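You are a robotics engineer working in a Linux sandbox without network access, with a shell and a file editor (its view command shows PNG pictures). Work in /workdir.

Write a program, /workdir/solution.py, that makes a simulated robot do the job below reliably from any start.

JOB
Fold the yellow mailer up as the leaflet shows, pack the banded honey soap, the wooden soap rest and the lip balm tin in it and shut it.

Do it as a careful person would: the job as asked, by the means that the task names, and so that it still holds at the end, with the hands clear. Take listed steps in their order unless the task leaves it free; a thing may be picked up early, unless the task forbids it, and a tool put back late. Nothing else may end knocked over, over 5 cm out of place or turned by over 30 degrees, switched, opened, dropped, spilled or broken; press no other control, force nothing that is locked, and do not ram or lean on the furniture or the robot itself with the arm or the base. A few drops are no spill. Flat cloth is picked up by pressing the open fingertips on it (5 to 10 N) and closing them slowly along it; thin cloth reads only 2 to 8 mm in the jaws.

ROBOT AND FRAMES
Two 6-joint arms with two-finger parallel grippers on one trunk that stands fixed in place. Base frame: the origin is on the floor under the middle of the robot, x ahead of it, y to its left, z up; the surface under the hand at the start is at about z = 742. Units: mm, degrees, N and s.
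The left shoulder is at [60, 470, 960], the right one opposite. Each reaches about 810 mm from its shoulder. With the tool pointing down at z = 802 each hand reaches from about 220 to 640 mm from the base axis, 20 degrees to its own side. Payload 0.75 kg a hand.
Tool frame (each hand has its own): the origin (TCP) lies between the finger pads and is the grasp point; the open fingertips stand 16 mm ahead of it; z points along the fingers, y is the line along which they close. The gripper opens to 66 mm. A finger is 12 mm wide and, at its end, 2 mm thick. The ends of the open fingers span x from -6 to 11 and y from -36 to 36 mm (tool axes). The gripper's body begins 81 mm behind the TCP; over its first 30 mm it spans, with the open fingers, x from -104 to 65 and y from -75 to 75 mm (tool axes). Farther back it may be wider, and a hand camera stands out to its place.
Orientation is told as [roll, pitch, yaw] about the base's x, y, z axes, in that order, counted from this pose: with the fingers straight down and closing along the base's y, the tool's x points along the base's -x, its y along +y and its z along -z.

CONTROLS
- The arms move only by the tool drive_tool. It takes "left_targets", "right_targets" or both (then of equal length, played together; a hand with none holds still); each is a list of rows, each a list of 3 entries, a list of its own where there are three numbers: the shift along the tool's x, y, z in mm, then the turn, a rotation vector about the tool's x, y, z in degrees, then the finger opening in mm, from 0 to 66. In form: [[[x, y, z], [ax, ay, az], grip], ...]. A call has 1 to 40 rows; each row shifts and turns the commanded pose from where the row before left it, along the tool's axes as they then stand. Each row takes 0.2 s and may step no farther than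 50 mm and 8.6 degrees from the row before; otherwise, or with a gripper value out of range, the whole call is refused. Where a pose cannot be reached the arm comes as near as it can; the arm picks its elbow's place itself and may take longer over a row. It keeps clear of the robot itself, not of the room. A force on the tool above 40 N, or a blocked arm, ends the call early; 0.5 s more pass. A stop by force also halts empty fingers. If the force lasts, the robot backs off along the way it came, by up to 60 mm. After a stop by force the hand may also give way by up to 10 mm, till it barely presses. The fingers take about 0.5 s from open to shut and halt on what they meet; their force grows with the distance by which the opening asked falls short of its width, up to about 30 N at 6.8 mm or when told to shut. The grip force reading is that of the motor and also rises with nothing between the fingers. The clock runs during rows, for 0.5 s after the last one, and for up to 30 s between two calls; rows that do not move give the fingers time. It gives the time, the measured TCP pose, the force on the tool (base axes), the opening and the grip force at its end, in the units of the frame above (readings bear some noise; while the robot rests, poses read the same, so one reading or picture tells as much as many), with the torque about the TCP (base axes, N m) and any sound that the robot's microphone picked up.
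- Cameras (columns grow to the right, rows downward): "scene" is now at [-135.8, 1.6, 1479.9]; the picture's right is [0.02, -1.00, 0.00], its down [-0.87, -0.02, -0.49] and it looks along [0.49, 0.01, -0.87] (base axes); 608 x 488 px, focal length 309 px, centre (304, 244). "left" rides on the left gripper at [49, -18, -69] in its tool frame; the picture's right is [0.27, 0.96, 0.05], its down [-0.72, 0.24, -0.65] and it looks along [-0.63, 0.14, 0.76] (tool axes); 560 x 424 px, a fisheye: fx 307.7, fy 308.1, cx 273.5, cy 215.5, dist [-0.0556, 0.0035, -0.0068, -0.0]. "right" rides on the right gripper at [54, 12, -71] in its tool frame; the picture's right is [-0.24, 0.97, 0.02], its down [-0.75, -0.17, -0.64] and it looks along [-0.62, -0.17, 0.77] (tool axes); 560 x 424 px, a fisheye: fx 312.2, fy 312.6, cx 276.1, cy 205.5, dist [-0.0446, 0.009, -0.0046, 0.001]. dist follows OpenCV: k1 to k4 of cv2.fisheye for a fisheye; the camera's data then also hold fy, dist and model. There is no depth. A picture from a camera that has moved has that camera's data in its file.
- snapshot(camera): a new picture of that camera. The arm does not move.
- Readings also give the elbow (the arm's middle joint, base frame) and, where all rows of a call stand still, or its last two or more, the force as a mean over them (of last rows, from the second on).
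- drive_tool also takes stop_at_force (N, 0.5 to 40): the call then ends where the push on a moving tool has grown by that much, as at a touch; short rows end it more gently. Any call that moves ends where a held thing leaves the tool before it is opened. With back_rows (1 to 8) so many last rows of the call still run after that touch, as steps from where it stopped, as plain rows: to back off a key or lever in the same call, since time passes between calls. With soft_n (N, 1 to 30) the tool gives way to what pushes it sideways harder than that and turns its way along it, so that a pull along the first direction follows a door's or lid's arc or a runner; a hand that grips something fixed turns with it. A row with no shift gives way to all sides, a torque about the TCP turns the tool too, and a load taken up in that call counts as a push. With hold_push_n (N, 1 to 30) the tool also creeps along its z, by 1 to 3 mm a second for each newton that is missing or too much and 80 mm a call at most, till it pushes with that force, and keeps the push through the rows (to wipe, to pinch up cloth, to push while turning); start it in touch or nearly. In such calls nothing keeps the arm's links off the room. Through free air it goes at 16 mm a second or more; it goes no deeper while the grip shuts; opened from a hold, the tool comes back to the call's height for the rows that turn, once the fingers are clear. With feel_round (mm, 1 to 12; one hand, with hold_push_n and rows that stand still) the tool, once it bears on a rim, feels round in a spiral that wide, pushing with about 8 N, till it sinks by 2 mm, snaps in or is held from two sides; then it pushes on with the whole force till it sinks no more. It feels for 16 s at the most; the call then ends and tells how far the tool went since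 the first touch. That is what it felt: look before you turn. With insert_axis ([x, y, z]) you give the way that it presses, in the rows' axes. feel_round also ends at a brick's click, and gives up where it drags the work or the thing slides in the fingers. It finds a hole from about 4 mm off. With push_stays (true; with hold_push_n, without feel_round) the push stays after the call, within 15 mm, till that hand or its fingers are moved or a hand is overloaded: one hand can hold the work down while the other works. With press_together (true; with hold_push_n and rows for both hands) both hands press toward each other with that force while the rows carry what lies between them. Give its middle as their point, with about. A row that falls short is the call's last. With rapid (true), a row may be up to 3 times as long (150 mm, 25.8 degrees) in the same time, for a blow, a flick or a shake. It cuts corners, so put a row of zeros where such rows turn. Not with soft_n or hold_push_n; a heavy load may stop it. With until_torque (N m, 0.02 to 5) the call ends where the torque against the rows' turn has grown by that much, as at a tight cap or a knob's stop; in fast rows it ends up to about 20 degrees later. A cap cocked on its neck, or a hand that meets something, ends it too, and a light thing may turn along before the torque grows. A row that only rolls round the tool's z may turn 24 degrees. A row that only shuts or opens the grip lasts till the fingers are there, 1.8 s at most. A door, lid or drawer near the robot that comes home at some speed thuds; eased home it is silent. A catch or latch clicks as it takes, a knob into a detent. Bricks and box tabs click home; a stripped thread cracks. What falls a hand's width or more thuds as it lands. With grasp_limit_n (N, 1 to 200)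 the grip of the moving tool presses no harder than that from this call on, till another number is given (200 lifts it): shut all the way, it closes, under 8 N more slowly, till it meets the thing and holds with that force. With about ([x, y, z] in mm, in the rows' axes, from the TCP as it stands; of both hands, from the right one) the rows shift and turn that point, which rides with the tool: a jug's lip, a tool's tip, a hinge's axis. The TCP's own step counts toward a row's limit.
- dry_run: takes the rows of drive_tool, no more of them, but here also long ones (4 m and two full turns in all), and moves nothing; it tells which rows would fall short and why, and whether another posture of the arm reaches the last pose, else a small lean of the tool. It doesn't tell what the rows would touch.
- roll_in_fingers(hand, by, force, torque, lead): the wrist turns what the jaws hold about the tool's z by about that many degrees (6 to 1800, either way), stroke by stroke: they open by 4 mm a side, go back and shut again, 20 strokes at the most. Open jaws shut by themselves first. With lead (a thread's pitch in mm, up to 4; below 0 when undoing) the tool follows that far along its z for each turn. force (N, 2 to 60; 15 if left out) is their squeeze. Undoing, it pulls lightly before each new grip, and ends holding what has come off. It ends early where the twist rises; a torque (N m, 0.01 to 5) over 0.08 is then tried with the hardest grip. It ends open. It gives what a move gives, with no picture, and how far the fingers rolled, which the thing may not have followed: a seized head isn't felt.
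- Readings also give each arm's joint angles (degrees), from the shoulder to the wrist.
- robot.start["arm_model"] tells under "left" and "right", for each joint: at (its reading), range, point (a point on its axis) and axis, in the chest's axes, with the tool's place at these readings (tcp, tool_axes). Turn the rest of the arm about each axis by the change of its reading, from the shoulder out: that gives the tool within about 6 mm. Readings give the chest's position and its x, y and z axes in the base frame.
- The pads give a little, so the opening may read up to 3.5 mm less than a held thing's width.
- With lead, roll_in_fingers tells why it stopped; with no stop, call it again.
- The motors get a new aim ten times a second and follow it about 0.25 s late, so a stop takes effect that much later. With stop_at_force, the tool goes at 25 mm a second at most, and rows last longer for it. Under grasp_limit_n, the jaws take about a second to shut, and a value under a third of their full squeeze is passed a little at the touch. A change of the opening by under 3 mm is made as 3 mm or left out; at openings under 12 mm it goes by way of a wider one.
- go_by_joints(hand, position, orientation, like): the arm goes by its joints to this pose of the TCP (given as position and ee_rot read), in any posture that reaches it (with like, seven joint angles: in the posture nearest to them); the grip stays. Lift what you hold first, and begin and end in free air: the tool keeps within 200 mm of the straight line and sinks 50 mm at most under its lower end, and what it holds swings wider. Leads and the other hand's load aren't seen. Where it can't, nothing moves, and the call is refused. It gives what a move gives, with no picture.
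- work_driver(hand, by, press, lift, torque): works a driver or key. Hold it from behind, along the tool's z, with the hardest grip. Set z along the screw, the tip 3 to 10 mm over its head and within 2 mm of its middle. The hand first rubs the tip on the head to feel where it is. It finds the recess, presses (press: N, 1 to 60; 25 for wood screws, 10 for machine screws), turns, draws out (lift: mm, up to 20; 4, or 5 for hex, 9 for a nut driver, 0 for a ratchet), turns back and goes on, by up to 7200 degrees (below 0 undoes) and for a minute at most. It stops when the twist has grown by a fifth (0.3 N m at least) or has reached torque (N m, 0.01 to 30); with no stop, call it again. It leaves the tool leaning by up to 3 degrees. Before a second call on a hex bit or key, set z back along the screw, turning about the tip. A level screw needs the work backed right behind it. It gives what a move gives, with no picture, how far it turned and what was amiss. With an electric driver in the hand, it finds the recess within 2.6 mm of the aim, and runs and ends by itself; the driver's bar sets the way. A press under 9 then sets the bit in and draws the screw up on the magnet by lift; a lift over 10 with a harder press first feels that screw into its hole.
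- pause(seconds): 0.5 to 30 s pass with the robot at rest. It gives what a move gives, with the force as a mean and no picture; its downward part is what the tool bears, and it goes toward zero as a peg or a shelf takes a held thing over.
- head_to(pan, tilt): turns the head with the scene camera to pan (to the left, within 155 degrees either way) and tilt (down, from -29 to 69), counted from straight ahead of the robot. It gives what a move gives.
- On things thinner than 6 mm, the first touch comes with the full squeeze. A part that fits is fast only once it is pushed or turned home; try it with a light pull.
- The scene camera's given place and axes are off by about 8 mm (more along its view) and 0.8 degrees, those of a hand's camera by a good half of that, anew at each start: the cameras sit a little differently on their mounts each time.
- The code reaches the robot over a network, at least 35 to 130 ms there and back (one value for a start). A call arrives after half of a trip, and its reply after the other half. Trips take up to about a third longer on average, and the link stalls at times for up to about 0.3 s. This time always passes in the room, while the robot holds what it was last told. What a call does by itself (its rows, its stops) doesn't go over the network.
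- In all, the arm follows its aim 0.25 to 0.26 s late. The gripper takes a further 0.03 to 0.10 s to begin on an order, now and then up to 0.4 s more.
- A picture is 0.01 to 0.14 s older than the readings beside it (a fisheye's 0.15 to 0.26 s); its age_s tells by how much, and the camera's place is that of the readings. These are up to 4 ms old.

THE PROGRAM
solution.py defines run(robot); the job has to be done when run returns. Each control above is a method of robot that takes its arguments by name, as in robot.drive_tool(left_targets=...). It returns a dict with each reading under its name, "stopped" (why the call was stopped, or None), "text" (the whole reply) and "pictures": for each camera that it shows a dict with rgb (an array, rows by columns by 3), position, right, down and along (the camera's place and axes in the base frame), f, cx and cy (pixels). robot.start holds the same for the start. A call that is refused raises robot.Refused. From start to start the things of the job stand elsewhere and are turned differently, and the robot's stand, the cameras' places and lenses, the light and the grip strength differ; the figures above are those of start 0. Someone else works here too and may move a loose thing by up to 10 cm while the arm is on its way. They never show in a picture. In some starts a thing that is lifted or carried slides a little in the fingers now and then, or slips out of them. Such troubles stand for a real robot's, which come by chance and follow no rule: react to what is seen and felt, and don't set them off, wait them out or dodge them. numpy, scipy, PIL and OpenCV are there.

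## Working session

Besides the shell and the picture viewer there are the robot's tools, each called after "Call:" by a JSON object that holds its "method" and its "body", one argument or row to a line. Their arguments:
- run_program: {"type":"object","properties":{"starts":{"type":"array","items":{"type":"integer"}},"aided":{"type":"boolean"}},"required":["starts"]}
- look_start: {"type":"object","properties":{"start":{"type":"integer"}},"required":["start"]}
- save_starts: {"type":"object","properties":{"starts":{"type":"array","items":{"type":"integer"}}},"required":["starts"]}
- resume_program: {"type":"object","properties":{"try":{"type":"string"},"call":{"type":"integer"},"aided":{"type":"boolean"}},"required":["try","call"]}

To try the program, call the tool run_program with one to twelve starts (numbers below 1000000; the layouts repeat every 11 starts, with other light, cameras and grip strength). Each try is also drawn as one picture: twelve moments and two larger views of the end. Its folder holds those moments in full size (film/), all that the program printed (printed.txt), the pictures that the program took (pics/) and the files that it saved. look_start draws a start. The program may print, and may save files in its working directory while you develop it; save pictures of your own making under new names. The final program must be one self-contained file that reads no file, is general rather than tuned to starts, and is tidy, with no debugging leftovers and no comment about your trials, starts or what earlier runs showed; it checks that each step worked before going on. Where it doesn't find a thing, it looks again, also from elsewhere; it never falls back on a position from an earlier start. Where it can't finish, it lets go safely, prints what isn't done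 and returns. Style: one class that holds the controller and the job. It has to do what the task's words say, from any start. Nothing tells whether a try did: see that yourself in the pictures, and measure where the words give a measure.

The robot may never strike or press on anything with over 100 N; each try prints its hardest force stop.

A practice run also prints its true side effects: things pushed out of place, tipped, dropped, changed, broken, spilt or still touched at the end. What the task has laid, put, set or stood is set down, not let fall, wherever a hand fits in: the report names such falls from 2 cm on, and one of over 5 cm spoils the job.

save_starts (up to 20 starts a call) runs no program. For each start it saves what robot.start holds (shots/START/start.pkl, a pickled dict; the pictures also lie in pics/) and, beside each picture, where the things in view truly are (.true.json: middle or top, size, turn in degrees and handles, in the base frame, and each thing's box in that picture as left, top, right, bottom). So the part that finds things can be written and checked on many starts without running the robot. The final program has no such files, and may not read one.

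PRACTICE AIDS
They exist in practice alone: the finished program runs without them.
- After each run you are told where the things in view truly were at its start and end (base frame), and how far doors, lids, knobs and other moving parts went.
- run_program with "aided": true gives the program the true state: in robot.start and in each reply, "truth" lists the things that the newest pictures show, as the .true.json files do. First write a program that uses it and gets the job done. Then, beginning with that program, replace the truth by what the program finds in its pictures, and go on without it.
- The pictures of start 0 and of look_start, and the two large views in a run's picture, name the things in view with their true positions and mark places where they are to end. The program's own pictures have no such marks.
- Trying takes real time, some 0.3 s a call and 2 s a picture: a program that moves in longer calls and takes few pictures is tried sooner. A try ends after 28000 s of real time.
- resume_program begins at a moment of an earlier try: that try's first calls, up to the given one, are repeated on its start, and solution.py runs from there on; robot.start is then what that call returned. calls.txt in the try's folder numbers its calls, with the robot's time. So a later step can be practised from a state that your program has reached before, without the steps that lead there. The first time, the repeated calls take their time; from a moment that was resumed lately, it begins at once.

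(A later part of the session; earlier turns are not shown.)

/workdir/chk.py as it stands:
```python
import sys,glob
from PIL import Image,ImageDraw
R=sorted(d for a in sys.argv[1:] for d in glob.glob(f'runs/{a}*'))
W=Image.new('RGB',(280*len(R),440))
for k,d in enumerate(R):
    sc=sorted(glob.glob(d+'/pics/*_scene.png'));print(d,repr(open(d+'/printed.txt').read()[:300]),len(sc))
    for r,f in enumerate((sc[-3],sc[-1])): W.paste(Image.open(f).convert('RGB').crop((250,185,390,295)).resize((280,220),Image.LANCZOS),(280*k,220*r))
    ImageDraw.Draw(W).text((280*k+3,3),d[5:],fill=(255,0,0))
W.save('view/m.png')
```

Call:
{"method": "run_program", "body": {
  "starts": [106,107,108,109,110]
}}

```text
start 106: the program ran to its end; ended at 1203 s after 514 calls; force stops 0; side effects: none; picture: runs/073_start106/film.png
truly, at the start (base frame, mm): yellow mailer middle [315.0, -46.0, 746.0], turned -92.0 degrees; banded honey soap middle [414.0, 356.0, 756.0], turned 8.0 degrees; yellow mailer inside top [320.0, -46.0, 747.0], turned -92.0 degrees; wooden soap rest middle [434.0, -347.0, 753.0], turned 163.0 degrees; lip balm tin middle [307.0, -301.0, 753.0], turned -76.0 degrees; yellow mailer left outer wall middle [320.0, 89.0, 746.0], turned to -0.0 degrees (shut 90.0, open 0.0); yellow mailer right inner wall middle [308.0, -246.0, 746.0], turned to 0.0 degrees (shut 90.0, open 0.0); yellow mailer right wall top middle [310.0, -214.0, 746.0], turned to 0.0 degrees (shut 90.0, open 0.0); yellow mailer left back ear middle [403.0, 77.0, 746.0], turned to 0.0 degrees (shut 90.0, open 0.0); yellow mailer left wall top middle [321.0, 122.0, 746.0], turned to 0.0 degrees (shut 90.0, open 0.0); yellow mailer right outer wall middle [311.0, -181.0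, 746.0], turned to 0.0 degrees (shut 90.0, open 0.0); yellow mailer left inner wall middle [322.0, 155.0, 746.0], turned to 0.0 degrees (shut 90.0, open 0.0); yellow mailer right back ear middle [395.0, -175.0, 746.0], turned to 0.0 degrees (shut 90.0, open 0.0); yellow mailer left front ear middle [236.0, 83.0, 746.0], turned to -0.0 degrees (shut 90.0, open 0.0); yellow mailer back wall middle [401.0, -49.0, 746.0], turned to -0.0 degrees (shut 90.0, open 0.0); yellow mailer right front ear middle [228.0, -169.0, 746.0], turned to -0.0 degrees (shut 90.0, open 0.0)
truly, at the end (base frame, mm): yellow mailer right wall top middle [361.0, -103.0, 805.0], turned to 93.5 degrees (shut 90.0, open 0.0); yellow mailer left wall top middle [377.0, 100.0, 805.0], turned to 93.5 degrees (shut 90.0, open 0.0); yellow mailer right outer wall middle [361.0, -106.0, 776.0], turned to 89.6 degrees (shut 90.0, open 0.0); yellow mailer right inner wall middle [362.0, -99.0, 776.0], turned to 85.8 degrees (shut 90.0, open 0.0); yellow mailer left outer wall middle [377.0, 103.0, 776.0], turned to 89.6 degrees (shut 90.0, open 0.0); yellow mailer right lid wing middle [363.0, -92.0, 781.0], turned to 98.0 degrees (shut 90.0, open 0.0); yellow mailer left inner wall middle [377.0, 96.0, 776.0], turned to 85.8 degrees (shut 90.0, open 0.0); yellow mailer lid middle [370.0, -1.0, 803.0], turned to 91.2 degrees (shut 90.0, open 0.0); yellow mailer front wall middle [314.0, 3.0, 775.0], turned to 89.1 degrees (shut 90.0, open 0.0)
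truly, parts that move: yellow mailer left outer wall turns from 90 (shut) to 0 (open) degrees: -0 at the start, -1.8 to 90.5 on the way, 89.6 at the end; yellow mailer right inner wall turns from 90 (shut) to 0 (open) degrees: 0 at the start, 0 to 108 on the way, 85.8 at the end; yellow mailer right wall top turns from 90 (shut) to 0 (open) degrees: 0 at the start, 0 to 99 on the way, 93.5 at the end; yellow mailer left back ear turns from 90 (shut) to 0 (open) degrees: 0 at the start, -0.1 to 172 on the way, 89.5 at the end; yellow mailer left wall top turns from 90 (shut) to 0 (open) degrees: 0 at the start, 0 to 99 on the way, 93.5 at the end; yellow mailer right outer wall turns from 90 (shut) to 0 (open) degrees: 0 at the start, 0 to 90.6 on the way, 89.6 at the end; yellow mailer left inner wall turns from 90 (shut) to 0 (open) degrees: 0 at the start, 0 to 100.2 on the way, 85.8 at the end; yellow mailer right back ear turns from 90 (shut) to 0 (open) degrees: 0 at the start, 0 to 172 on the way, 89.5 at the end
Not right yet after drawing the blank into place.
Not right yet after folding the front wall.
While packing the lip balm tin: the fingers missed the lip balm tin.
Not right yet after packing the lip balm tin.

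start 107: the program ran to its end; ended at 1222 s after 528 calls; force stops 0; side effects: none; picture: runs/073_start107/film.png
truly, at the start (base frame, mm): yellow mailer middle [359.0, 61.0, 737.0], turned -83.0 degrees; banded honey soap middle [392.0, 392.0, 746.0], turned 99.0 degrees; yellow mailer inside top [363.0, 61.0, 739.0], turned -83.0 degrees; wooden soap rest middle [529.0, -192.0, 744.0], turned -116.0 degrees; lip balm tin middle [343.0, -193.0, 745.0], turned -103.0 degrees; yellow mailer right inner wall middle [381.0, -124.0, 737.0], turned to 0.0 degrees (shut 90.0, open 0.0); yellow mailer right wall top middle [377.0, -94.0, 737.0], turned to 0.0 degrees (shut 90.0, open 0.0); yellow mailer right outer wall middle [374.0, -63.0, 737.0], turned to -0.0 degrees (shut 90.0, open 0.0); yellow mailer left outer wall middle [345.0, 184.0, 737.0], turned to -0.0 degrees (shut 90.0, open 0.0); yellow mailer left back ear middle [426.0, 186.0, 737.0], turned to 0.0 degrees (shut 90.0, open 0.0); yellow mailer left wall top middle [341.0, 215.0, 737.0], turned to 0.0 degrees (shut 90.0, open 0.0); yellow mailer right back ear middle [453.0, -46.0, 737.0], turned to 0.0 degrees (shut 90.0, open 0.0); yellow mailer right front ear middle [292.0, -65.0, 737.0], turned to -0.0 degrees (shut 90.0, open 0.0); yellow mailer left inner wall middle [337.0, 246.0, 737.0], turned to 0.0 degrees (shut 90.0, open 0.0); yellow mailer left front ear middle [265.0, 167.0, 737.0], turned to -0.0 degrees (shut 90.0, open 0.0); yellow mailer back wall middle [441.0, 70.0, 737.0], turned to -0.0 degrees (shut 90.0, open 0.0)
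truly, at the end (base frame, mm): yellow mailer right wall top middle [361.0, -106.0, 793.0], turned to 91.5 degrees (shut 90.0, open 0.0); yellow mailer left wall top middle [369.0, 81.0, 793.0], turned to 92.7 degrees (shut 90.0, open 0.0); yellow mailer right outer wall middle [361.0, -109.0, 765.0], turned to 89.5 degrees (shut 90.0, open 0.0); yellow mailer right inner wall middle [361.0, -102.0, 765.0], turned to 87.8 degrees (shut 90.0, open 0.0); yellow mailer left outer wall middle [369.0, 84.0, 765.0], turned to 89.5 degrees (shut 90.0, open 0.0); yellow mailer left inner wall middle [368.0, 77.0, 765.0], turned to 86.5 degrees (shut 90.0, open 0.0); yellow mailer lid middle [365.0, -13.0, 791.0], turned to 91.1 degrees (shut 90.0, open 0.0); yellow mailer front wall middle [310.0, -10.0, 765.0], turned to 89.1 degrees (shut 90.0, open 0.0); kitchen roll middle [664.0, -332.0, 851.0], turned -89.0 degrees; mailer leaflet middle [679.0, 371.0, 868.0], turned -70.0 degrees
truly, parts that move: yellow mailer right inner wall turns from 90 (shut) to 0 (open) degrees: 0 at the start, 0 to 110.1 on the way, 87.8 at the end; yellow mailer right wall top turns from 90 (shut) to 0 (open) degrees: 0 at the start, 0 to 98.1 on the way, 91.5 at the end; yellow mailer right outer wall turns from 90 (shut) to 0 (open) degrees: -0 at the start, -1.5 to 90.5 on the way, 89.5 at the end; yellow mailer left outer wall turns from 90 (shut) to 0 (open) degrees: -0 at the start, -2 to 90.6 on the way, 89.5 at the end; yellow mailer left back ear turns from 90 (shut) to 0 (open) degrees: 0 at the start, -0.1 to 172 on the way, 89.5 at the end; yellow mailer left wall top turns from 90 (shut) to 0 (open) degrees: 0 at the start, 0 to 98.9 on the way, 92.7 at the end; yellow mailer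 right back ear turns from 90 (shut) to 0 (open) degrees: 0 at the start, 0 to 172 on the way, 89.5 at the end; yellow mailer right front ear turns from 90 (shut) to 0 (open) degrees: -0 at the start, -73.7 to 172 on the way, 89.5 at the end
Not right yet after folding the front wall.

start 108: the program ran to its end; ended at 1228 s after 526 calls; force stops 0; side effects: none; picture: runs/073_start108/film.png
truly, at the start (base frame, mm): yellow mailer middle [364.0, 71.0, 732.0], turned -77.0 degrees; banded honey soap middle [410.0, 439.0, 742.0], turned 116.0 degrees; yellow mailer inside top [368.0, 72.0, 734.0], turned -77.0 degrees; wooden soap rest middle [544.0, -169.0, 740.0], turned -102.0 degrees; lip balm tin middle [427.0, -184.0, 739.0], turned -75.0 degrees; yellow mailer left back ear middle [419.0, 214.0, 732.0], turned to 0.0 degrees (shut 90.0, open 0.0); yellow mailer left outer wall middle [334.0, 205.0, 732.0], turned to -0.0 degrees (shut 90.0, open 0.0); yellow mailer left wall top middle [326.0, 238.0, 732.0], turned to 0.0 degrees (shut 90.0, open 0.0); yellow mailer left lid wing middle [505.0, 224.0, 732.0], turned to 0.0 degrees (shut 90.0, open 0.0); yellow mailer left inner wall middle [319.0, 271.0, 732.0], turned to 0.0 degrees (shut 90.0, open 0.0); yellow mailer back wall middle [448.0, 90.0, 732.0], turned to -0.0 degrees (shut 90.0, open 0.0); yellow mailer left front ear middle [253.0, 177.0, 732.0], turned to -0.0 degrees (shut 90.0, open 0.0); yellow mailer lid middle [531.0, 109.0, 732.0], turned to -0.0 degrees (shut 90.0, open 0.0); yellow mailer right front ear middle [310.0, -72.0, 732.0], turned to -0.0 degrees (shut 90.0, open 0.0); yellow mailer right outer wall middle [395.0, -63.0, 732.0], turned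 to 0.0 degrees (shut 90.0, open 0.0); yellow mailer right wall top middle [402.0, -96.0, 732.0], turned to 0.0 degrees (shut 90.0, open 0.0)
truly, at the end (base frame, mm): yellow mailer right wall top middle [384.0, -103.0, 794.0], turned to 93.1 degrees (shut 90.0, open 0.0); yellow mailer left wall top middle [396.0, 103.0, 794.0], turned to 93.6 degrees (shut 90.0, open 0.0); yellow mailer right outer wall middle [384.0, -106.0, 763.0], turned to 89.6 degrees (shut 90.0, open 0.0); yellow mailer right inner wall middle [384.0, -99.0, 763.0], turned to 86.3 degrees (shut 90.0, open 0.0); yellow mailer left outer wall middle [396.0, 107.0, 763.0], turned to 89.6 degrees (shut 90.0, open 0.0); yellow mailer left inner wall middle [395.0, 99.0, 763.0], turned to 85.8 degrees (shut 90.0, open 0.0); yellow mailer lid middle [390.0, 0.0, 792.0], turned to 91.3 degrees (shut 90.0, open 0.0); yellow mailer front wall middle [334.0, 3.0, 763.0], turned to 89.3 degrees (shut 90.0, open 0.0); kitchen roll middle [433.0, 637.0, 846.0], turned -45.0 degrees; mailer leaflet middle [735.0, 425.0, 864.0], turned -74.0 degrees; carrot soap middle [390.0, -243.0, 474.0], turned -87.0 degrees; charcoal soap middle [395.0, -297.0, 474.0], turned -85.0 degrees
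truly, parts that move: yellow mailer left back ear turns from 90 (shut) to 0 (open) degrees: 0 at the start, -0.1 to 172 on the way, 89.5 at the end; yellow mailer left outer wall turns from 90 (shut) to 0 (open) degrees: -0 at the start, -2.2 to 90.5 on the way, 89.6 at the end; yellow mailer left wall top turns from 90 (shut) to 0 (open) degrees: 0 at the start, 0 to 98.8 on the way, 93.6 at the end; yellow mailer left lid wing turns from 90 (shut) to 0 (open) degrees: 0 at the start, 0 to 167.2 on the way, 96.8 at the end; yellow mailer left inner wall turns from 90 (shut) to 0 (open) degrees: 0 at the start, 0 to 101.2 on the way, 85.8 at the end; yellow mailer back wall turns from 90 (shut) to 0 (open) degrees: -0 at the start, -0 to 137 on the way, 91.1 at the end; yellow mailer left front ear turns from 90 (shut) to 0 (open) degrees: -0 at the start, -76.1 to 172 on the way, 89.5 at the end; yellow mailer lid turns from 90 (shut) to 0 (open) degrees: -0 at the start, -4.7 to 91.3 on the way, 91.3 at the end
Not right yet after folding the front wall.

start 109: the program ran to its end; ended at 1210 s after 537 calls; force stops 0; side effects: none; picture: runs/073_start109/film.png
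truly, at the start (base frame, mm): yellow mailer middle [368.0, 118.0, 733.0], turned -85.0 degrees; banded honey soap middle [434.0, 523.0, 742.0], turned 175.0 degrees; yellow mailer inside top [373.0, 118.0, 734.0], turned -85.0 degrees; wooden soap rest middle [546.0, -174.0, 740.0], turned -18.0 degrees; lip balm tin middle [383.0, -188.0, 741.0], turned -109.0 degrees; yellow mailer right wall top middle [382.0, -43.0, 733.0], turned to 0.0 degrees (shut 90.0, open 0.0); yellow mailer right outer wall middle [379.0, -12.0, 733.0], turned to -0.0 degrees (shut 90.0, open 0.0); yellow mailer right inner wall middle [384.0, -73.0, 733.0], turned to 0.0 degrees (shut 90.0, open 0.0); yellow mailer right front ear middle [297.0, -12.0, 733.0], turned to -0.0 degrees (shut 90.0, open 0.0); yellow mailer right back ear middle [460.0, 2.0, 733.0], turned to 0.0 degrees (shut 90.0, open 0.0); yellow mailer front wall middle [286.0, 111.0, 733.0], turned to 0.0 degrees (shut 90.0, open 0.0); yellow mailer back wall middle [451.0, 125.0, 733.0], turned to -0.0 degrees (shut 90.0, open 0.0); yellow mailer right lid wing middle [542.0, 20.0, 733.0], turned to 0.0 degrees (shut 90.0, open 0.0); yellow mailer left outer wall middle [358.0, 248.0, 733.0], turned to -0.0 degrees (shut 90.0, open 0.0); yellow mailer left wall top middle [355.0, 279.0, 733.0], turned to 0.0 degrees (shut 90.0, open 0.0); yellow mailer left front ear middle [277.0, 235.0, 733.0], turned to -0.0 degrees (shut 90.0, open 0.0)
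truly, at the end (base frame, mm): yellow mailer left wall top middle [363.0, 107.0, 788.0], turned to 93.3 degrees (shut 90.0, open 0.0); yellow mailer right wall top middle [361.0, -92.0, 788.0], turned to 93.5 degrees (shut 90.0, open 0.0); yellow mailer right outer wall middle [361.0, -96.0, 761.0], turned to 89.5 degrees (shut 90.0, open 0.0); yellow mailer left outer wall middle [363.0, 110.0, 761.0], turned to 89.5 degrees (shut 90.0, open 0.0); yellow mailer right inner wall middle [361.0, -89.0, 760.0], turned to 85.7 degrees (shut 90.0, open 0.0); yellow mailer left inner wall middle [363.0, 103.0, 760.0], turned to 85.9 degrees (shut 90.0, open 0.0); yellow mailer right lid wing middle [362.0, -81.0, 766.0], turned to 97.8 degrees (shut 90.0, open 0.0); yellow mailer lid middle [362.0, 7.0, 786.0], turned to 91.1 degrees (shut 90.0, open 0.0); yellow mailer front wall middle [306.0, 8.0, 760.0], turned to 89.1 degrees (shut 90.0, open 0.0); kitchen roll middle [292.0, 665.0, 846.0], turned -111.0 degrees; surface cleaner bottle middle [724.0, -278.0, 844.0], turned 138.0 degrees; charcoal soap middle [383.0, -277.0, 476.0], turned -87.0 degrees; carrot soap middle [381.0, -222.0, 476.0], turned -89.0 degrees; lavender soap middle [386.0, -332.0, 476.0], turned -85.0 degrees
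truly, parts that move: yellow mailer right wall top turns from 90 (shut) to 0 (open) degrees: 0 at the start, 0 to 98.9 on the way, 93.5 at the end; yellow mailer right outer wall turns from 90 (shut) to 0 (open) degrees: -0 at the start, -1.4 to 90.5 on the way, 89.5 at the end; yellow mailer right inner wall turns from 90 (shut) to 0 (open) degrees: 0 at the start, 0 to 100.1 on the way, 85.7 at the end; yellow mailer right front ear turns from 90 (shut) to 0 (open) degrees: -0 at the start, -72.7 to 172 on the way, 89.5 at the end; yellow mailer right back ear turns from 90 (shut) to 0 (open) degrees: 0 at the start, 0 to 172 on the way, 89.5 at the end; yellow mailer front wall turns from 90 (shut) to 0 (open) degrees: 0 at the start, -18.5 to 160.9 on the way, 89.1 at the end; yellow mailer back wall turns from 90 (shut) to 0 (open) degrees: -0 at the start, -0 to 137 on the way, 91.4 at the end; yellow mailer right lid wing turns from 90 (shut) to 0 (open) degrees: 0 at the start, 0 to 167.3 on the way, 97.8 at the end
Not right yet after drawing the blank into place.
Not right yet after folding the front wall.

start 110: the program ran to its end; ended at 1194 s after 522 calls; force stops 0; side effects: none; picture: runs/073_start110/film.png
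truly, at the start (base frame, mm): yellow mailer middle [333.0, -40.0, 744.0], turned -99.0 degrees; banded honey soap middle [450.0, 317.0, 753.0], turned 56.0 degrees; yellow mailer inside top [337.0, -41.0, 745.0], turned -99.0 degrees; wooden soap rest middle [491.0, -316.0, 751.0], turned 89.0 degrees; lip balm tin middle [370.0, -297.0, 752.0], turned -73.0 degrees; yellow mailer left outer wall middle [355.0, 95.0, 744.0], turned to -0.0 degrees (shut 90.0, open 0.0); yellow mailer left wall top middle [360.0, 128.0, 744.0], turned to 0.0 degrees (shut 90.0, open 0.0); yellow mailer left front ear middle [268.0, 99.0, 744.0], turned to -0.0 degrees (shut 90.0, open 0.0); yellow mailer left inner wall middle [365.0, 161.0, 744.0], turned to 0.0 degrees (shut 90.0, open 0.0); yellow mailer left back ear middle [438.0, 72.0, 744.0], turned to 0.0 degrees (shut 90.0, open 0.0); yellow mailer front wall middle [246.0, -26.0, 744.0], turned to 0.0 degrees (shut 90.0, open 0.0); yellow mailer back wall middle [419.0, -55.0, 744.0], turned to -0.0 degrees (shut 90.0, open 0.0); yellow mailer left lid wing middle [523.0, 47.0, 744.0], turned to 0.0 degrees (shut 90.0, open 0.0); yellow mailer right inner wall middle [300.0, -242.0, 744.0], turned to 0.0 degrees (shut 90.0, open 0.0); yellow mailer right wall top middle [305.0, -209.0, 744.0], turned to 0.0 degrees (shut 90.0, open 0.0); yellow mailer right back ear middle [397.0, -180.0, 744.0], turned to 0.0 degrees (shut 90.0, open 0.0)
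truly, at the end (base frame, mm): yellow mailer right wall top middle [370.0, -99.0, 805.0], turned to 91.3 degrees (shut 90.0, open 0.0); yellow mailer left wall top middle [385.0, 106.0, 805.0], turned to 93.4 degrees (shut 90.0, open 0.0); yellow mailer right outer wall middle [369.0, -102.0, 775.0], turned to 89.6 degrees (shut 90.0, open 0.0); yellow mailer left outer wall middle [385.0, 109.0, 775.0], turned to 89.6 degrees (shut 90.0, open 0.0); yellow mailer right inner wall middle [370.0, -95.0, 775.0], turned to 88.1 degrees (shut 90.0, open 0.0); yellow mailer right lid wing middle [371.0, -88.0, 780.0], turned to 98.3 degrees (shut 90.0, open 0.0); yellow mailer left inner wall middle [384.0, 102.0, 775.0], turned to 85.9 degrees (shut 90.0, open 0.0); yellow mailer lid middle [377.0, 4.0, 803.0], turned to 91.2 degrees (shut 90.0, open 0.0); yellow mailer front wall middle [320.0, 8.0, 774.0], turned to 89.1 degrees (shut 90.0, open 0.0); surface cleaner bottle middle [467.0, 537.0, 855.0], turned 35.0 degrees; mailer leaflet middle [698.0, 383.0, 875.0], turned -90.0 degrees; soda crystals tub middle [711.0, -449.0, 798.0], turned -81.0 degrees
truly, parts that move: yellow mailer left outer wall turns from 90 (shut) to 0 (open) degrees: -0 at the start, -2.7 to 90.5 on the way, 89.6 at the end; yellow mailer left wall top turns from 90 (shut) to 0 (open) degrees: 0 at the start, 0 to 99.2 on the way, 93.4 at the end; yellow mailer left front ear turns from 90 (shut) to 0 (open) degrees: -0 at the start, -75.7 to 172 on the way, 89.5 at the end; yellow mailer left inner wall turns from 90 (shut) to 0 (open) degrees: 0 at the start, 0 to 109.3 on the way, 85.9 at the end; yellow mailer left back ear turns from 90 (shut) to 0 (open) degrees: 0 at the start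, -0.2 to 172 on the way, 89.5 at the end; yellow mailer front wall turns from 90 (shut) to 0 (open) degrees: 0 at the start, -24 to 161.8 on the way, 89.1 at the end; yellow mailer back wall turns from 90 (shut) to 0 (open) degrees: -0 at the start, -0 to 137.6 on the way, 91.2 at the end; yellow mailer left lid wing turns from 90 (shut) to 0 (open) degrees: 0 at the start, 0 to 169.1 on the way, 99.8 at the end
Not right yet after folding the front wall.
While packing the banded honey soap: a thing slipped out of the fingers.
Not right yet after packing the banded honey soap.
```

```bash
cd /workdir && python3 chk.py 073 | sed 's/Not right yet after/NR/g'
```

```text
runs/073_start106 'NR drawing the blank into place.\nNR folding the front wall.\nWhile packing the lip balm tin: the fingers missed the lip balm tin.\nNR packing the lip balm tin.\n' 59
runs/073_start107 'NR folding the front wall.\n' 62
runs/073_start108 'NR folding the front wall.\n' 62
runs/073_start109 'NR drawing the blank into place.\nNR folding the front wall.\n' 63
runs/073_start110 'NR folding the front wall.\nWhile packing the banded honey soap: a thing slipped out of the fingers.\nNR packing the banded honey soap.\n' 61
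```

View /workdir/view/m.png

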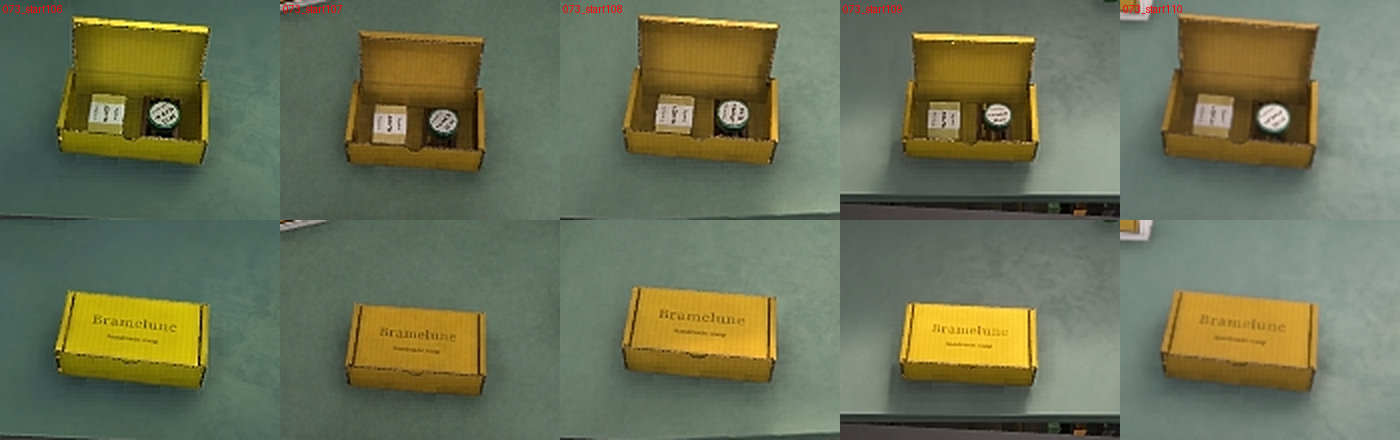

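```bash
cd /workdir && cmp solution.py final_v2.py && echo same && wc solution.py && cat chk.py && ls
```

```text
same
 1600 10818 89105 solution.py
import sys,glob
from PIL import Image,ImageDraw
R=sorted(d for a in sys.argv[1:] for d in glob.glob(f'runs/{a}*'))
W=Image.new('RGB',(280*len(R),440))
for k,d in enumerate(R):
    sc=sorted(glob.glob(d+'/pics/*_scene.png'));print(d,repr(open(d+'/printed.txt').read()[:300]),len(sc))
    for r,f in enumerate((sc[-3],sc[-1])): W.paste(Image.open(f).convert('RGB').crop((250,185,390,295)).resize((280,220),Image.LANCZOS),(280*k,220*r))
    ImageDraw.Draw(W).text((280*k+3,3),d[5:],fill=(255,0,0))
W.save('view/m.png')
build.py
chk.py
dev.py
devbase.py
e1.py
e10.py
e11.py
e2.py
e3.py
e4.py
e5.py
e6.py
e7.py
e8.py
e9.py
ed.py
f_fold_old.txt
final_v1.py
final_v2.py
hull.py
ins.py
inside.pkl
it.py
mont.py
off.py
p
pics
q
runs
s
sagfit.py
shots
solution.py
src
start0
t.py
view
vt.py
```

Call:
{"method": "run_program", "body": {
  "starts": [111,112,113,114,115,116]
}}

```text
start 111: the program ran to its end; ended at 1276 s after 552 calls; force stops 0; side effects: none; picture: runs/074_start111/film.png
truly, at the start (base frame, mm): yellow mailer middle [423.0, 119.0, 744.0], turned -65.0 degrees; banded honey soap middle [352.0, 433.0, 753.0], turned 85.0 degrees; yellow mailer inside top [426.0, 121.0, 745.0], turned -65.0 degrees; wooden soap rest middle [537.0, -208.0, 751.0], turned -123.0 degrees; lip balm tin middle [364.0, -221.0, 751.0], turned -66.0 degrees; yellow mailer left back ear middle [441.0, 264.0, 744.0], turned to 0.0 degrees (shut 90.0, open 0.0); yellow mailer left wall top middle [353.0, 270.0, 744.0], turned to 0.0 degrees (shut 90.0, open 0.0); yellow mailer left lid wing middle [516.0, 289.0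, 744.0], turned to 0.0 degrees (shut 90.0, open 0.0); yellow mailer left outer wall middle [366.0, 241.0, 744.0], turned to -0.0 degrees (shut 90.0, open 0.0); yellow mailer left inner wall middle [339.0, 299.0, 744.0], turned to 0.0 degrees (shut 90.0, open 0.0); yellow mailer back wall middle [495.0, 153.0, 744.0], turned to -0.0 degrees (shut 90.0, open 0.0); yellow mailer left front ear middle [301.0, 199.0, 744.0], turned to -0.0 degrees (shut 90.0, open 0.0); yellow mailer lid middle [565.0, 185.0, 744.0], turned to -0.0 degrees (shut 90.0, open 0.0); yellow mailer right front ear middle [405.0, -26.0, 744.0], turned to -0.0 degrees (shut 90.0, open 0.0); yellow mailer tuck flap middle [631.0, 216.0, 744.0], turned to -0.0 degrees (shut 90.0, open 0.0); yellow mailer front wall middle [352.0, 86.0, 744.0], turned to -0.0 degrees (shut 90.0, open 0.0)
truly, at the end (base frame, mm): yellow mailer right wall top middle [364.0, -110.0, 802.0], turned to 88.7 degrees (shut 90.0, open 0.0); yellow mailer left wall top middle [374.0, 94.0, 801.0], turned to 93.0 degrees (shut 90.0, open 0.0); yellow mailer right outer wall middle [364.0, -113.0, 773.0], turned to 89.5 degrees (shut 90.0, open 0.0); yellow mailer left outer wall middle [374.0, 97.0, 773.0], turned to 89.5 degrees (shut 90.0, open 0.0); yellow mailer right inner wall middle [364.0, -106.0, 773.0], turned to 90.6 degrees (shut 90.0, open 0.0); yellow mailer left inner wall middle [374.0, 90.0, 773.0], turned to 86.3 degrees (shut 90.0, open 0.0); yellow mailer lid middle [369.0, -8.0, 799.0], turned to 91.5 degrees (shut 90.0, open 0.0); yellow mailer front wall middle [319.0, -6.0, 772.0], turned to 89.1 degrees (shut 90.0, open 0.0); surface cleaner bottle middle [484.0, 630.0, 854.0], turned -107.0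 degrees; soda crystals tub middle [715.0, -339.0, 798.0], turned 99.0 degrees
truly, parts that move: yellow mailer left back ear turns from 90 (shut) to 0 (open) degrees: 0 at the start, -0.1 to 172 on the way, 89.4 at the end; yellow mailer left wall top turns from 90 (shut) to 0 (open) degrees: 0 at the start, 0 to 99.2 on the way, 93 at the end; yellow mailer left lid wing turns from 90 (shut) to 0 (open) degrees: 0 at the start, 0 to 167.8 on the way, 98.2 at the end; yellow mailer left outer wall turns from 90 (shut) to 0 (open) degrees: -0 at the start, -0.6 to 90.5 on the way, 89.5 at the end; yellow mailer left inner wall turns from 90 (shut) to 0 (open) degrees: 0 at the start, 0 to 108 on the way, 86.3 at the end; yellow mailer back wall turns from 90 (shut) to 0 (open) degrees: -0 at the start, -0 to 134.8 on the way, 91.3 at the end; yellow mailer left front ear turns from 90 (shut) to 0 (open) degrees: -0 at the start, -75.1 to 172 on the way, 89.4 at the end; yellow mailer lid turns from 90 (shut) to 0 (open) degrees: -0 at the start, -4.3 to 91.5 on the way, 91.5 at the end
While setting the lip balm tin aside: the fingers missed the lip balm tin.
Not right yet after setting the lip balm tin aside.
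Not right yet after drawing the blank into place.
Not right yet after folding the front wall.

start 112: the program ran to its end; ended at 1217 s after 506 calls; force stops 1, the hardest at 42 N; side effects: none; picture: runs/074_start112/film.png
truly, at the start (base frame, mm): yellow mailer middle [325.0, -34.0, 741.0], turned -122.0 degrees; banded honey soap middle [470.0, 340.0, 750.0], turned -89.0 degrees; yellow mailer inside top [328.0, -37.0, 742.0], turned -122.0 degrees; wooden soap rest middle [403.0, -341.0, 748.0], turned -111.0 degrees; lip balm tin middle [329.0, -299.0, 748.0], turned -118.0 degrees; yellow mailer left front ear middle [314.0, 110.0, 741.0], turned to -0.0 degrees (shut 90.0, open 0.0); yellow mailer left outer wall middle [392.0, 73.0, 741.0], turned to -0.0 degrees (shut 90.0, open 0.0); yellow mailer left wall top middle [410.0, 103.0, 741.0], turned to 0.0 degrees (shut 90.0, open 0.0); yellow mailer left inner wall middle [428.0, 131.0, 741.0], turned to 0.0 degrees (shut 90.0, open 0.0); yellow mailer front wall middle [252.0, 11.0, 741.0], turned to 0.0 degrees (shut 90.0, open 0.0); yellow mailer right back ear middle [335.0, -178.0, 741.0], turned to 0.0 degrees (shut 90.0, open 0.0); yellow mailer left back ear middle [459.0, 20.0, 741.0], turned to 0.0 degrees (shut 90.0, open 0.0); yellow mailer right lid wing middle [414.0, -216.0, 741.0], turned to 0.0 degrees (shut 90.0, open 0.0); yellow mailer right wall top middle [240.0, -171.0, 741.0], turned to 0.0 degrees (shut 90.0, open 0.0); yellow mailer right inner wall middle [222.0, -200.0, 741.0], turned to 0.0 degrees (shut 90.0, open 0.0); yellow mailer right outer wall middle [258.0, -142.0, 741.0], turned to -0.0 degrees (shut 90.0, open 0.0)
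truly, at the end (base frame, mm): yellow mailer right wall top middle [356.0, -99.0, 803.0], turned to 93.3 degrees (shut 90.0, open 0.0); yellow mailer left wall top middle [379.0, 85.0, 803.0], turned to 92.8 degrees (shut 90.0, open 0.0); yellow mailer right outer wall middle [356.0, -102.0, 772.0], turned to 89.6 degrees (shut 90.0, open 0.0); yellow mailer right inner wall middle [357.0, -95.0, 772.0], turned to 86.0 degrees (shut 90.0, open 0.0); yellow mailer left outer wall middle [380.0, 88.0, 772.0], turned to 89.6 degrees (shut 90.0, open 0.0); yellow mailer left inner wall middle [379.0, 81.0, 772.0], turned to 86.5 degrees (shut 90.0, open 0.0); yellow mailer lid middle [368.0, -7.0, 801.0], turned to 91.5 degrees (shut 90.0, open 0.0); yellow mailer front wall middle [313.0, 0.0, 772.0], turned to 89.4 degrees (shut 90.0, open 0.0); surface cleaner bottle middle [544.0, -536.0, 852.0], turned 90.0 degrees; kitchen roll middle [594.0, 495.0, 854.0], turned -21.0 degrees
truly, parts that move: yellow mailer left front ear turns from 90 (shut) to 0 (open) degrees: -0 at the start, -77.1 to 172 on the way, 89.5 at the end; yellow mailer left outer wall turns from 90 (shut) to 0 (open) degrees: -0 at the start, -2.7 to 90.5 on the way, 89.6 at the end; yellow mailer left wall top turns from 90 (shut) to 0 (open) degrees: 0 at the start, 0 to 99.1 on the way, 92.8 at the end; yellow mailer left inner wall turns from 90 (shut) to 0 (open) degrees: 0 at the start, 0 to 109.7 on the way, 86.5 at the end; yellow mailer front wall turns from 90 (shut) to 0 (open) degrees: 0 at the start, -22.5 to 162.4 on the way, 89.4 at the end; yellow mailer right back ear turns from 90 (shut) to 0 (open) degrees: 0 at the start, -0.1 to 172 on the way, 89.5 at the end; yellow mailer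 left back ear turns from 90 (shut) to 0 (open) degrees: 0 at the start, -0.1 to 172 on the way, 89.5 at the end; yellow mailer right lid wing turns from 90 (shut) to 0 (open) degrees: 0 at the start, 0 to 167.3 on the way, 97.7 at the end
While drawing the blank into place: a hand was stopped on its way.
Not right yet after drawing the blank into place.
Not right yet after drawing the blank into place.
Not right yet after folding the front wall.

start 113: the program ran to its end; ended at 1124 s after 495 calls; force stops 0; side effects: none; picture: runs/074_start113/film.png
truly, at the start (base frame, mm): yellow mailer middle [354.0, 41.0, 741.0], turned -91.0 degrees; banded honey soap middle [450.0, 354.0, 751.0], turned -13.0 degrees; yellow mailer inside top [359.0, 41.0, 742.0], turned -91.0 degrees; wooden soap rest middle [540.0, -209.0, 747.0], turned -3.0 degrees; lip balm tin middle [330.0, -267.0, 748.0], turned -117.0 degrees; yellow mailer right inner wall middle [353.0, -140.0, 741.0], turned to 0.0 degrees (shut 90.0, open 0.0); yellow mailer right wall top middle [353.0, -110.0, 741.0], turned to 0.0 degrees (shut 90.0, open 0.0); yellow mailer right outer wall middle [353.0, -79.0, 741.0], turned to -0.0 degrees (shut 90.0, open 0.0); yellow mailer right front ear middle [271.0, -73.0, 741.0], turned to -0.0 degrees (shut 90.0, open 0.0); yellow mailer right back ear middle [435.0, -74.0, 741.0], turned to 0.0 degrees (shut 90.0, open 0.0); yellow mailer left front ear middle [274.0, 156.0, 741.0], turned to -0.0 degrees (shut 90.0, open 0.0); yellow mailer front wall middle [271.0, 42.0, 741.0], turned to 0.0 degrees (shut 90.0, open 0.0); yellow mailer left outer wall middle [356.0, 161.0, 741.0], turned to -0.0 degrees (shut 90.0,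 open 0.0); yellow mailer left wall top middle [356.0, 191.0, 741.0], turned to 0.0 degrees (shut 90.0, open 0.0); yellow mailer left inner wall middle [356.0, 221.0, 741.0], turned to 0.0 degrees (shut 90.0, open 0.0); yellow mailer back wall middle [438.0, 40.0, 741.0], turned to -0.0 degrees (shut 90.0, open 0.0)
truly, at the end (base frame, mm): yellow mailer left wall top middle [393.0, 91.0, 794.0], turned to 93.0 degrees (shut 90.0, open 0.0); yellow mailer right wall top middle [372.0, -88.0, 794.0], turned to 92.4 degrees (shut 90.0, open 0.0); yellow mailer left outer wall middle [393.0, 94.0, 768.0], turned to 89.5 degrees (shut 90.0, open 0.0); yellow mailer right outer wall middle [372.0, -91.0, 768.0], turned to 89.5 degrees (shut 90.0, open 0.0); yellow mailer left inner wall middle [392.0, 87.0, 768.0], turned to 86.3 degrees (shut 90.0, open 0.0); yellow mailer right inner wall middle [372.0, -84.0, 768.0], turned to 86.8 degrees (shut 90.0, open 0.0); yellow mailer lid middle [383.0, 1.0, 792.0], turned to 91.0 degrees (shut 90.0, open 0.0); yellow mailer front wall middle [326.0, 8.0, 767.0], turned to 89.0 degrees (shut 90.0, open 0.0); kitchen roll middle [717.0, -378.0, 854.0], turned 3.0 degrees
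truly, parts that move: yellow mailer right inner wall turns from 90 (shut) to 0 (open) degrees: 0 at the start, 0 to 109.1 on the way, 86.8 at the end; yellow mailer right wall top turns from 90 (shut) to 0 (open) degrees: 0 at the start, 0 to 98.3 on the way, 92.4 at the end; yellow mailer right outer wall turns from 90 (shut) to 0 (open) degrees: -0 at the start, -1.5 to 90.6 on the way, 89.5 at the end; yellow mailer right front ear turns from 90 (shut) to 0 (open) degrees: -0 at the start, -59.8 to 172 on the way, 89.5 at the end; yellow mailer right back ear turns from 90 (shut) to 0 (open) degrees: 0 at the start, 0 to 172 on the way, 89.5 at the end; yellow mailer left front ear turns from 90 (shut) to 0 (open) degrees: -0 at the start, -59.8 to 172 on the way, 89.5 at the end; yellow mailer front wall turns from 90 (shut) to 0 (open) degrees: 0 at the start, -22.3 to 157.5 on the way, 89 at the end; yellow mailer left outer wall turns from 90 (shut) to 0 (open) degrees: -0 at the start, -2.4 to 90.6 on the way, 89.5 at the end

start 114: the program ran to its end; ended at 1178 s after 519 calls; force stops 0; side effects: none; picture: runs/074_start114/film.png
truly, at the start (base frame, mm): yellow mailer middle [389.0, -14.0, 750.0], turned -120.0 degrees; banded honey soap middle [460.0, 401.0, 759.0], turned 129.0 degrees; yellow mailer inside top [393.0, -16.0, 751.0], turned -120.0 degrees; wooden soap rest middle [558.0, -280.0, 757.0], turned 13.0 degrees; lip balm tin middle [410.0, -237.0, 758.0], turned -116.0 degrees; yellow mailer right back ear middle [400.0, -159.0, 750.0], turned to 0.0 degrees (shut 90.0, open 0.0); yellow mailer right wall top middle [307.0, -156.0, 750.0], turned to 0.0 degrees (shut 90.0, open 0.0); yellow mailer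 right inner wall middle [290.0, -185.0, 750.0], turned to 0.0 degrees (shut 90.0, open 0.0); yellow mailer right outer wall middle [324.0, -127.0, 750.0], turned to -0.0 degrees (shut 90.0, open 0.0); yellow mailer right lid wing middle [478.0, -194.0, 750.0], turned to 0.0 degrees (shut 90.0, open 0.0); yellow mailer right front ear middle [258.0, -77.0, 750.0], turned to -0.0 degrees (shut 90.0, open 0.0); yellow mailer back wall middle [462.0, -57.0, 750.0], turned to -0.0 degrees (shut 90.0, open 0.0); yellow mailer front wall middle [317.0, 27.0, 750.0], turned to 0.0 degrees (shut 90.0, open 0.0); yellow mailer left front ear middle [379.0, 130.0, 750.0], turned to -0.0 degrees (shut 90.0, open 0.0); yellow mailer lid middle [533.0, -98.0, 750.0], turned to -0.0 degrees (shut 90.0, open 0.0); yellow mailer left outer wall middle [455.0, 98.0, 750.0], turned to -0.0 degrees (shut 90.0, open 0.0)
truly, at the end (base frame, mm): yellow mailer right wall top middle [372.0, -104.0, 811.0], turned to 92.9 degrees (shut 90.0, open 0.0); yellow mailer left wall top middle [385.0, 89.0, 810.0], turned to 93.7 degrees (shut 90.0, open 0.0); yellow mailer right outer wall middle [371.0, -107.0, 780.0], turned to 89.6 degrees (shut 90.0, open 0.0); yellow mailer left outer wall middle [385.0, 92.0, 780.0], turned to 89.6 degrees (shut 90.0, open 0.0); yellow mailer right inner wall middle [372.0, -100.0, 780.0], turned to 86.4 degrees (shut 90.0, open 0.0); yellow mailer right lid wing middle [373.0, -93.0, 786.0], turned to 98.4 degrees (shut 90.0, open 0.0); yellow mailer left inner wall middle [384.0, 85.0, 780.0], turned to 85.7 degrees (shut 90.0, open 0.0); yellow mailer lid middle [379.0, -8.0, 808.0], turned to 91.5 degrees (shut 90.0, open 0.0); yellow mailer front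 wall middle [325.0, -4.0, 780.0], turned to 89.3 degrees (shut 90.0, open 0.0); surface cleaner bottle middle [403.0, 588.0, 861.0], turned -3.0 degrees; mailer leaflet middle [762.0, 354.0, 881.0], turned -81.0 degrees
truly, parts that move: yellow mailer right back ear turns from 90 (shut) to 0 (open) degrees: 0 at the start, 0 to 172 on the way, 89.5 at the end; yellow mailer right wall top turns from 90 (shut) to 0 (open) degrees: 0 at the start, 0 to 99 on the way, 92.9 at the end; yellow mailer right inner wall turns from 90 (shut) to 0 (open) degrees: 0 at the start, 0 to 109.7 on the way, 86.4 at the end; yellow mailer right outer wall turns from 90 (shut) to 0 (open) degrees: -0 at the start, -1 to 90.4 on the way, 89.6 at the end; yellow mailer right lid wing turns from 90 (shut) to 0 (open) degrees: 0 at the start, 0 to 167.9 on the way, 98.4 at the end; yellow mailer right front ear turns from 90 (shut) to 0 (open) degrees: -0 at the start, -76.5 to 172 on the way, 89.5 at the end; yellow mailer back wall turns from 90 (shut) to 0 (open) degrees: -0 at the start, -0 to 137.5 on the way, 91.1 at the end; yellow mailer front wall turns from 90 (shut) to 0 (open) degrees: 0 at the start, -18 to 162 on the way, 89.3 at the end
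Not right yet after drawing the blank into place.
Not right yet after drawing the blank into place.
Not right yet after folding the front wall.

start 115: the program ran to its end; ended at 1332 s after 564 calls; force stops 0; side effects: none; picture: runs/074_start115/film.png
truly, at the start (base frame, mm): yellow mailer middle [359.0, 96.0, 743.0], turned -140.0 degrees; banded honey soap middle [340.0, 411.0, 752.0], turned -4.0 degrees; yellow mailer inside top [361.0, 92.0, 744.0], turned -140.0 degrees; wooden soap rest middle [499.0, -245.0, 750.0], turned -101.0 degrees; lip balm tin middle [368.0, -230.0, 750.0], turned -104.0 degrees; yellow mailer left front ear middle [390.0, 236.0, 743.0], turned to -0.0 degrees (shut 90.0, open 0.0); yellow mailer left wall top middle [480.0, 199.0, 743.0], turned to 0.0 degrees (shut 90.0, open 0.0); yellow mailer left inner wall middle [506.0, 221.0, 743.0], turned to 0.0 degrees (shut 90.0, open 0.0); yellow mailer left outer wall middle [453.0, 176.0, 743.0], turned to -0.0 degrees (shut 90.0, open 0.0); yellow mailer right back ear middle [328.0, -44.0, 743.0], turned to 0.0 degrees (shut 90.0, open 0.0); yellow mailer right lid wing middle [392.0, -105.0, 743.0], turned to 0.0 degrees (shut 90.0, open 0.0); yellow mailer front wall middle [302.0, 162.0, 743.0], turned to 0.0 degrees (shut 90.0, open 0.0); yellow mailer left back ear middle [502.0, 104.0, 743.0], turned to 0.0 degrees (shut 90.0, open 0.0); yellow mailer right outer wall middle [264.0, 15.0, 743.0], turned to -0.0 degrees (shut 90.0, open 0.0); yellow mailer right wall top middle [237.0, -8.0, 743.0], turned to -0.0 degrees (shut 90.0, open 0.0); yellow mailer right inner wall middle [211.0, -30.0, 743.0], turned to -0.0 degrees (shut 90.0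, open 0.0)
truly, at the end (base frame, mm): yellow mailer right wall top middle [365.0, -89.0, 806.0], turned to 93.0 degrees (shut 90.0, open 0.0); yellow mailer left wall top middle [375.0, 90.0, 806.0], turned to 92.9 degrees (shut 90.0, open 0.0); yellow mailer right outer wall middle [365.0, -93.0, 775.0], turned to 89.6 degrees (shut 90.0, open 0.0); yellow mailer left outer wall middle [375.0, 93.0, 775.0], turned to 89.6 degrees (shut 90.0, open 0.0); yellow mailer right inner wall middle [365.0, -86.0, 775.0], turned to 86.4 degrees (shut 90.0, open 0.0); yellow mailer left inner wall middle [374.0, 86.0, 775.0], turned to 86.5 degrees (shut 90.0, open 0.0); yellow mailer lid middle [370.0, 0.0, 803.0], turned to 91.5 degrees (shut 90.0, open 0.0); yellow mailer front wall middle [313.0, 3.0, 774.0], turned to 89.4 degrees (shut 90.0, open 0.0); surface cleaner bottle middle [373.0, 606.0, 854.0], turned 85.0 degrees; kitchen roll middle [685.0, -407.0, 856.0], turned -75.0 degrees; mailer leaflet middle [658.0, 461.0, 874.0], turned -78.0 degrees
truly, parts that move: yellow mailer left front ear turns from 90 (shut) to 0 (open) degrees: -0 at the start, -77.8 to 172 on the way, 89.5 at the end; yellow mailer left wall top turns from 90 (shut) to 0 (open) degrees: 0 at the start, 0 to 98.4 on the way, 92.9 at the end; yellow mailer left inner wall turns from 90 (shut) to 0 (open) degrees: 0 at the start, 0 to 109.1 on the way, 86.5 at the end; yellow mailer left outer wall turns from 90 (shut) to 0 (open) degrees: -0 at the start, -2.2 to 90.5 on the way, 89.6 at the end; yellow mailer right back ear turns from 90 (shut) to 0 (open) degrees: 0 at the start, 0 to 172 on the way, 89.5 at the end; yellow mailer right lid wing turns from 90 (shut) to 0 (open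) degrees: 0 at the start, 0 to 166.6 on the way, 97.2 at the end; yellow mailer front wall turns from 90 (shut) to 0 (open) degrees: 0 at the start, -23 to 162.5 on the way, 89.4 at the end; yellow mailer left back ear turns from 90 (shut) to 0 (open) degrees: 0 at the start, -0.1 to 172 on the way, 89.5 at the end
Not right yet after drawing the blank into place.
Not right yet after drawing the blank into place.
Not right yet after folding the front wall.

start 116: the program ran to its end; ended at 1240 s after 529 calls; force stops 0; side effects: none; picture: runs/074_start116/film.png
truly, at the start (base frame, mm): yellow mailer middle [333.0, 129.0, 747.0], turned -94.0 degrees; banded honey soap middle [392.0, 418.0, 756.0], turned 119.0 degrees; yellow mailer inside top [337.0, 128.0, 748.0], turned -94.0 degrees; wooden soap rest middle [506.0, -208.0, 754.0], turned 25.0 degrees; lip balm tin middle [343.0, -194.0, 754.0], turned -85.0 degrees; yellow mailer right inner wall middle [320.0, -65.0, 747.0], turned to 0.0 degrees (shut 90.0, open 0.0); yellow mailer right wall top middle [322.0, -33.0, 747.0], turned to 0.0 degrees (shut 90.0, open 0.0); yellow mailer right outer wall middle [325.0, -1.0, 747.0], turned to -0.0 degrees (shut 90.0, open 0.0); yellow mailer right back ear middle [409.0, 2.0, 747.0], turned to 0.0 degrees (shut 90.0, open 0.0); yellow mailer right front ear middle [241.0, 13.0, 747.0], turned to -0.0 degrees (shut 90.0, open 0.0); yellow mailer right lid wing middle [495.0, 8.0, 747.0], turned to 0.0 degrees (shut 90.0, open 0.0); yellow mailer left back ear middle [425.0, 244.0, 747.0], turned to 0.0 degrees (shut 90.0, open 0.0); yellow mailer left inner wall middle [346.0, 322.0, 747.0], turned to 0.0 degrees (shut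 90.0, open 0.0); yellow mailer left wall top middle [344.0, 290.0, 747.0], turned to 0.0 degrees (shut 90.0, open 0.0); yellow mailer left lid wing middle [510.0, 227.0, 747.0], turned to 0.0 degrees (shut 90.0, open 0.0); yellow mailer back wall middle [418.0, 123.0, 747.0], turned to -0.0 degrees (shut 90.0, open 0.0)
truly, at the end (base frame, mm): yellow mailer right wall top middle [369.0, -95.0, 805.0], turned to 91.3 degrees (shut 90.0, open 0.0); yellow mailer left wall top middle [372.0, 99.0, 804.0], turned to 93.0 degrees (shut 90.0, open 0.0); yellow mailer right outer wall middle [369.0, -98.0, 776.0], turned to 89.5 degrees (shut 90.0, open 0.0); yellow mailer left outer wall middle [372.0, 102.0, 776.0], turned to 89.5 degrees (shut 90.0, open 0.0); yellow mailer right inner wall middle [369.0, -91.0, 776.0], turned to 88.0 degrees (shut 90.0, open 0.0); yellow mailer left inner wall middle [372.0, 95.0, 776.0], turned to 86.3 degrees (shut 90.0, open 0.0); yellow mailer lid middle [371.0, 2.0, 802.0], turned to 91.1 degrees (shut 90.0, open 0.0); yellow mailer front wall middle [314.0, 3.0, 775.0], turned to 89.1 degrees (shut 90.0, open 0.0); soda crystals tub middle [632.0, -362.0, 801.0], turned 115.0 degrees; kitchen roll middle [406.0, 653.0, 860.0], turned -84.0 degrees
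truly, parts that move: yellow mailer right inner wall turns from 90 (shut) to 0 (open) degrees: 0 at the start, 0 to 109.5 on the way, 88 at the end; yellow mailer right wall top turns from 90 (shut) to 0 (open) degrees: 0 at the start, 0 to 98.1 on the way, 91.3 at the end; yellow mailer right outer wall turns from 90 (shut) to 0 (open) degrees: -0 at the start, -0 to 90.5 on the way, 89.5 at the end; yellow mailer right back ear turns from 90 (shut) to 0 (open) degrees: 0 at the start, 0 to 172 on the way, 89.5 at the end; yellow mailer right front ear turns from 90 (shut) to 0 (open) degrees: -0 at the start, -77.2 to 172 on the way, 89.5 at the end; yellow mailer right lid wing turns from 90 (shut) to 0 (open) degrees: 0 at the start, 0 to 167 on the way, 97 at the end; yellow mailer left back ear turns from 90 (shut) to 0 (open) degrees: 0 at the start, -0.2 to 172 on the way, 89.5 at the end; yellow mailer left inner wall turns from 90 (shut) to 0 (open) degrees: 0 at the start, 0 to 100.5 on the way, 86.3 at the end
Not right yet after drawing the blank into place.
Not right yet after folding the front wall.
```

```bash
cd /workdir && python3 chk.py 074
```

```text
runs/074_start111 'While setting the lip balm tin aside: the fingers missed the lip balm tin.\nNot right yet after setting the lip balm tin aside.\nNot right yet after drawing the blank into place.\nNot right yet after folding the front wall.\n' 66
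runs/074_start112 'While drawing the blank into place: a hand was stopped on its way.\nNot right yet after drawing the blank into place.\nNot right yet after drawing the blank into place.\nNot right yet after folding the front wall.\n' 58
runs/074_start113 '' 57
runs/074_start114 'Not right yet after drawing the blank into place.\nNot right yet after drawing the blank into place.\nNot right yet after folding the front wall.\n' 61
runs/074_start115 'Not right yet after drawing the blank into place.\nNot right yet after drawing the blank into place.\nNot right yet after folding the front wall.\n' 65
runs/074_start116 'Not right yet after drawing the blank into place.\nNot right yet after folding the front wall.\n' 63
```

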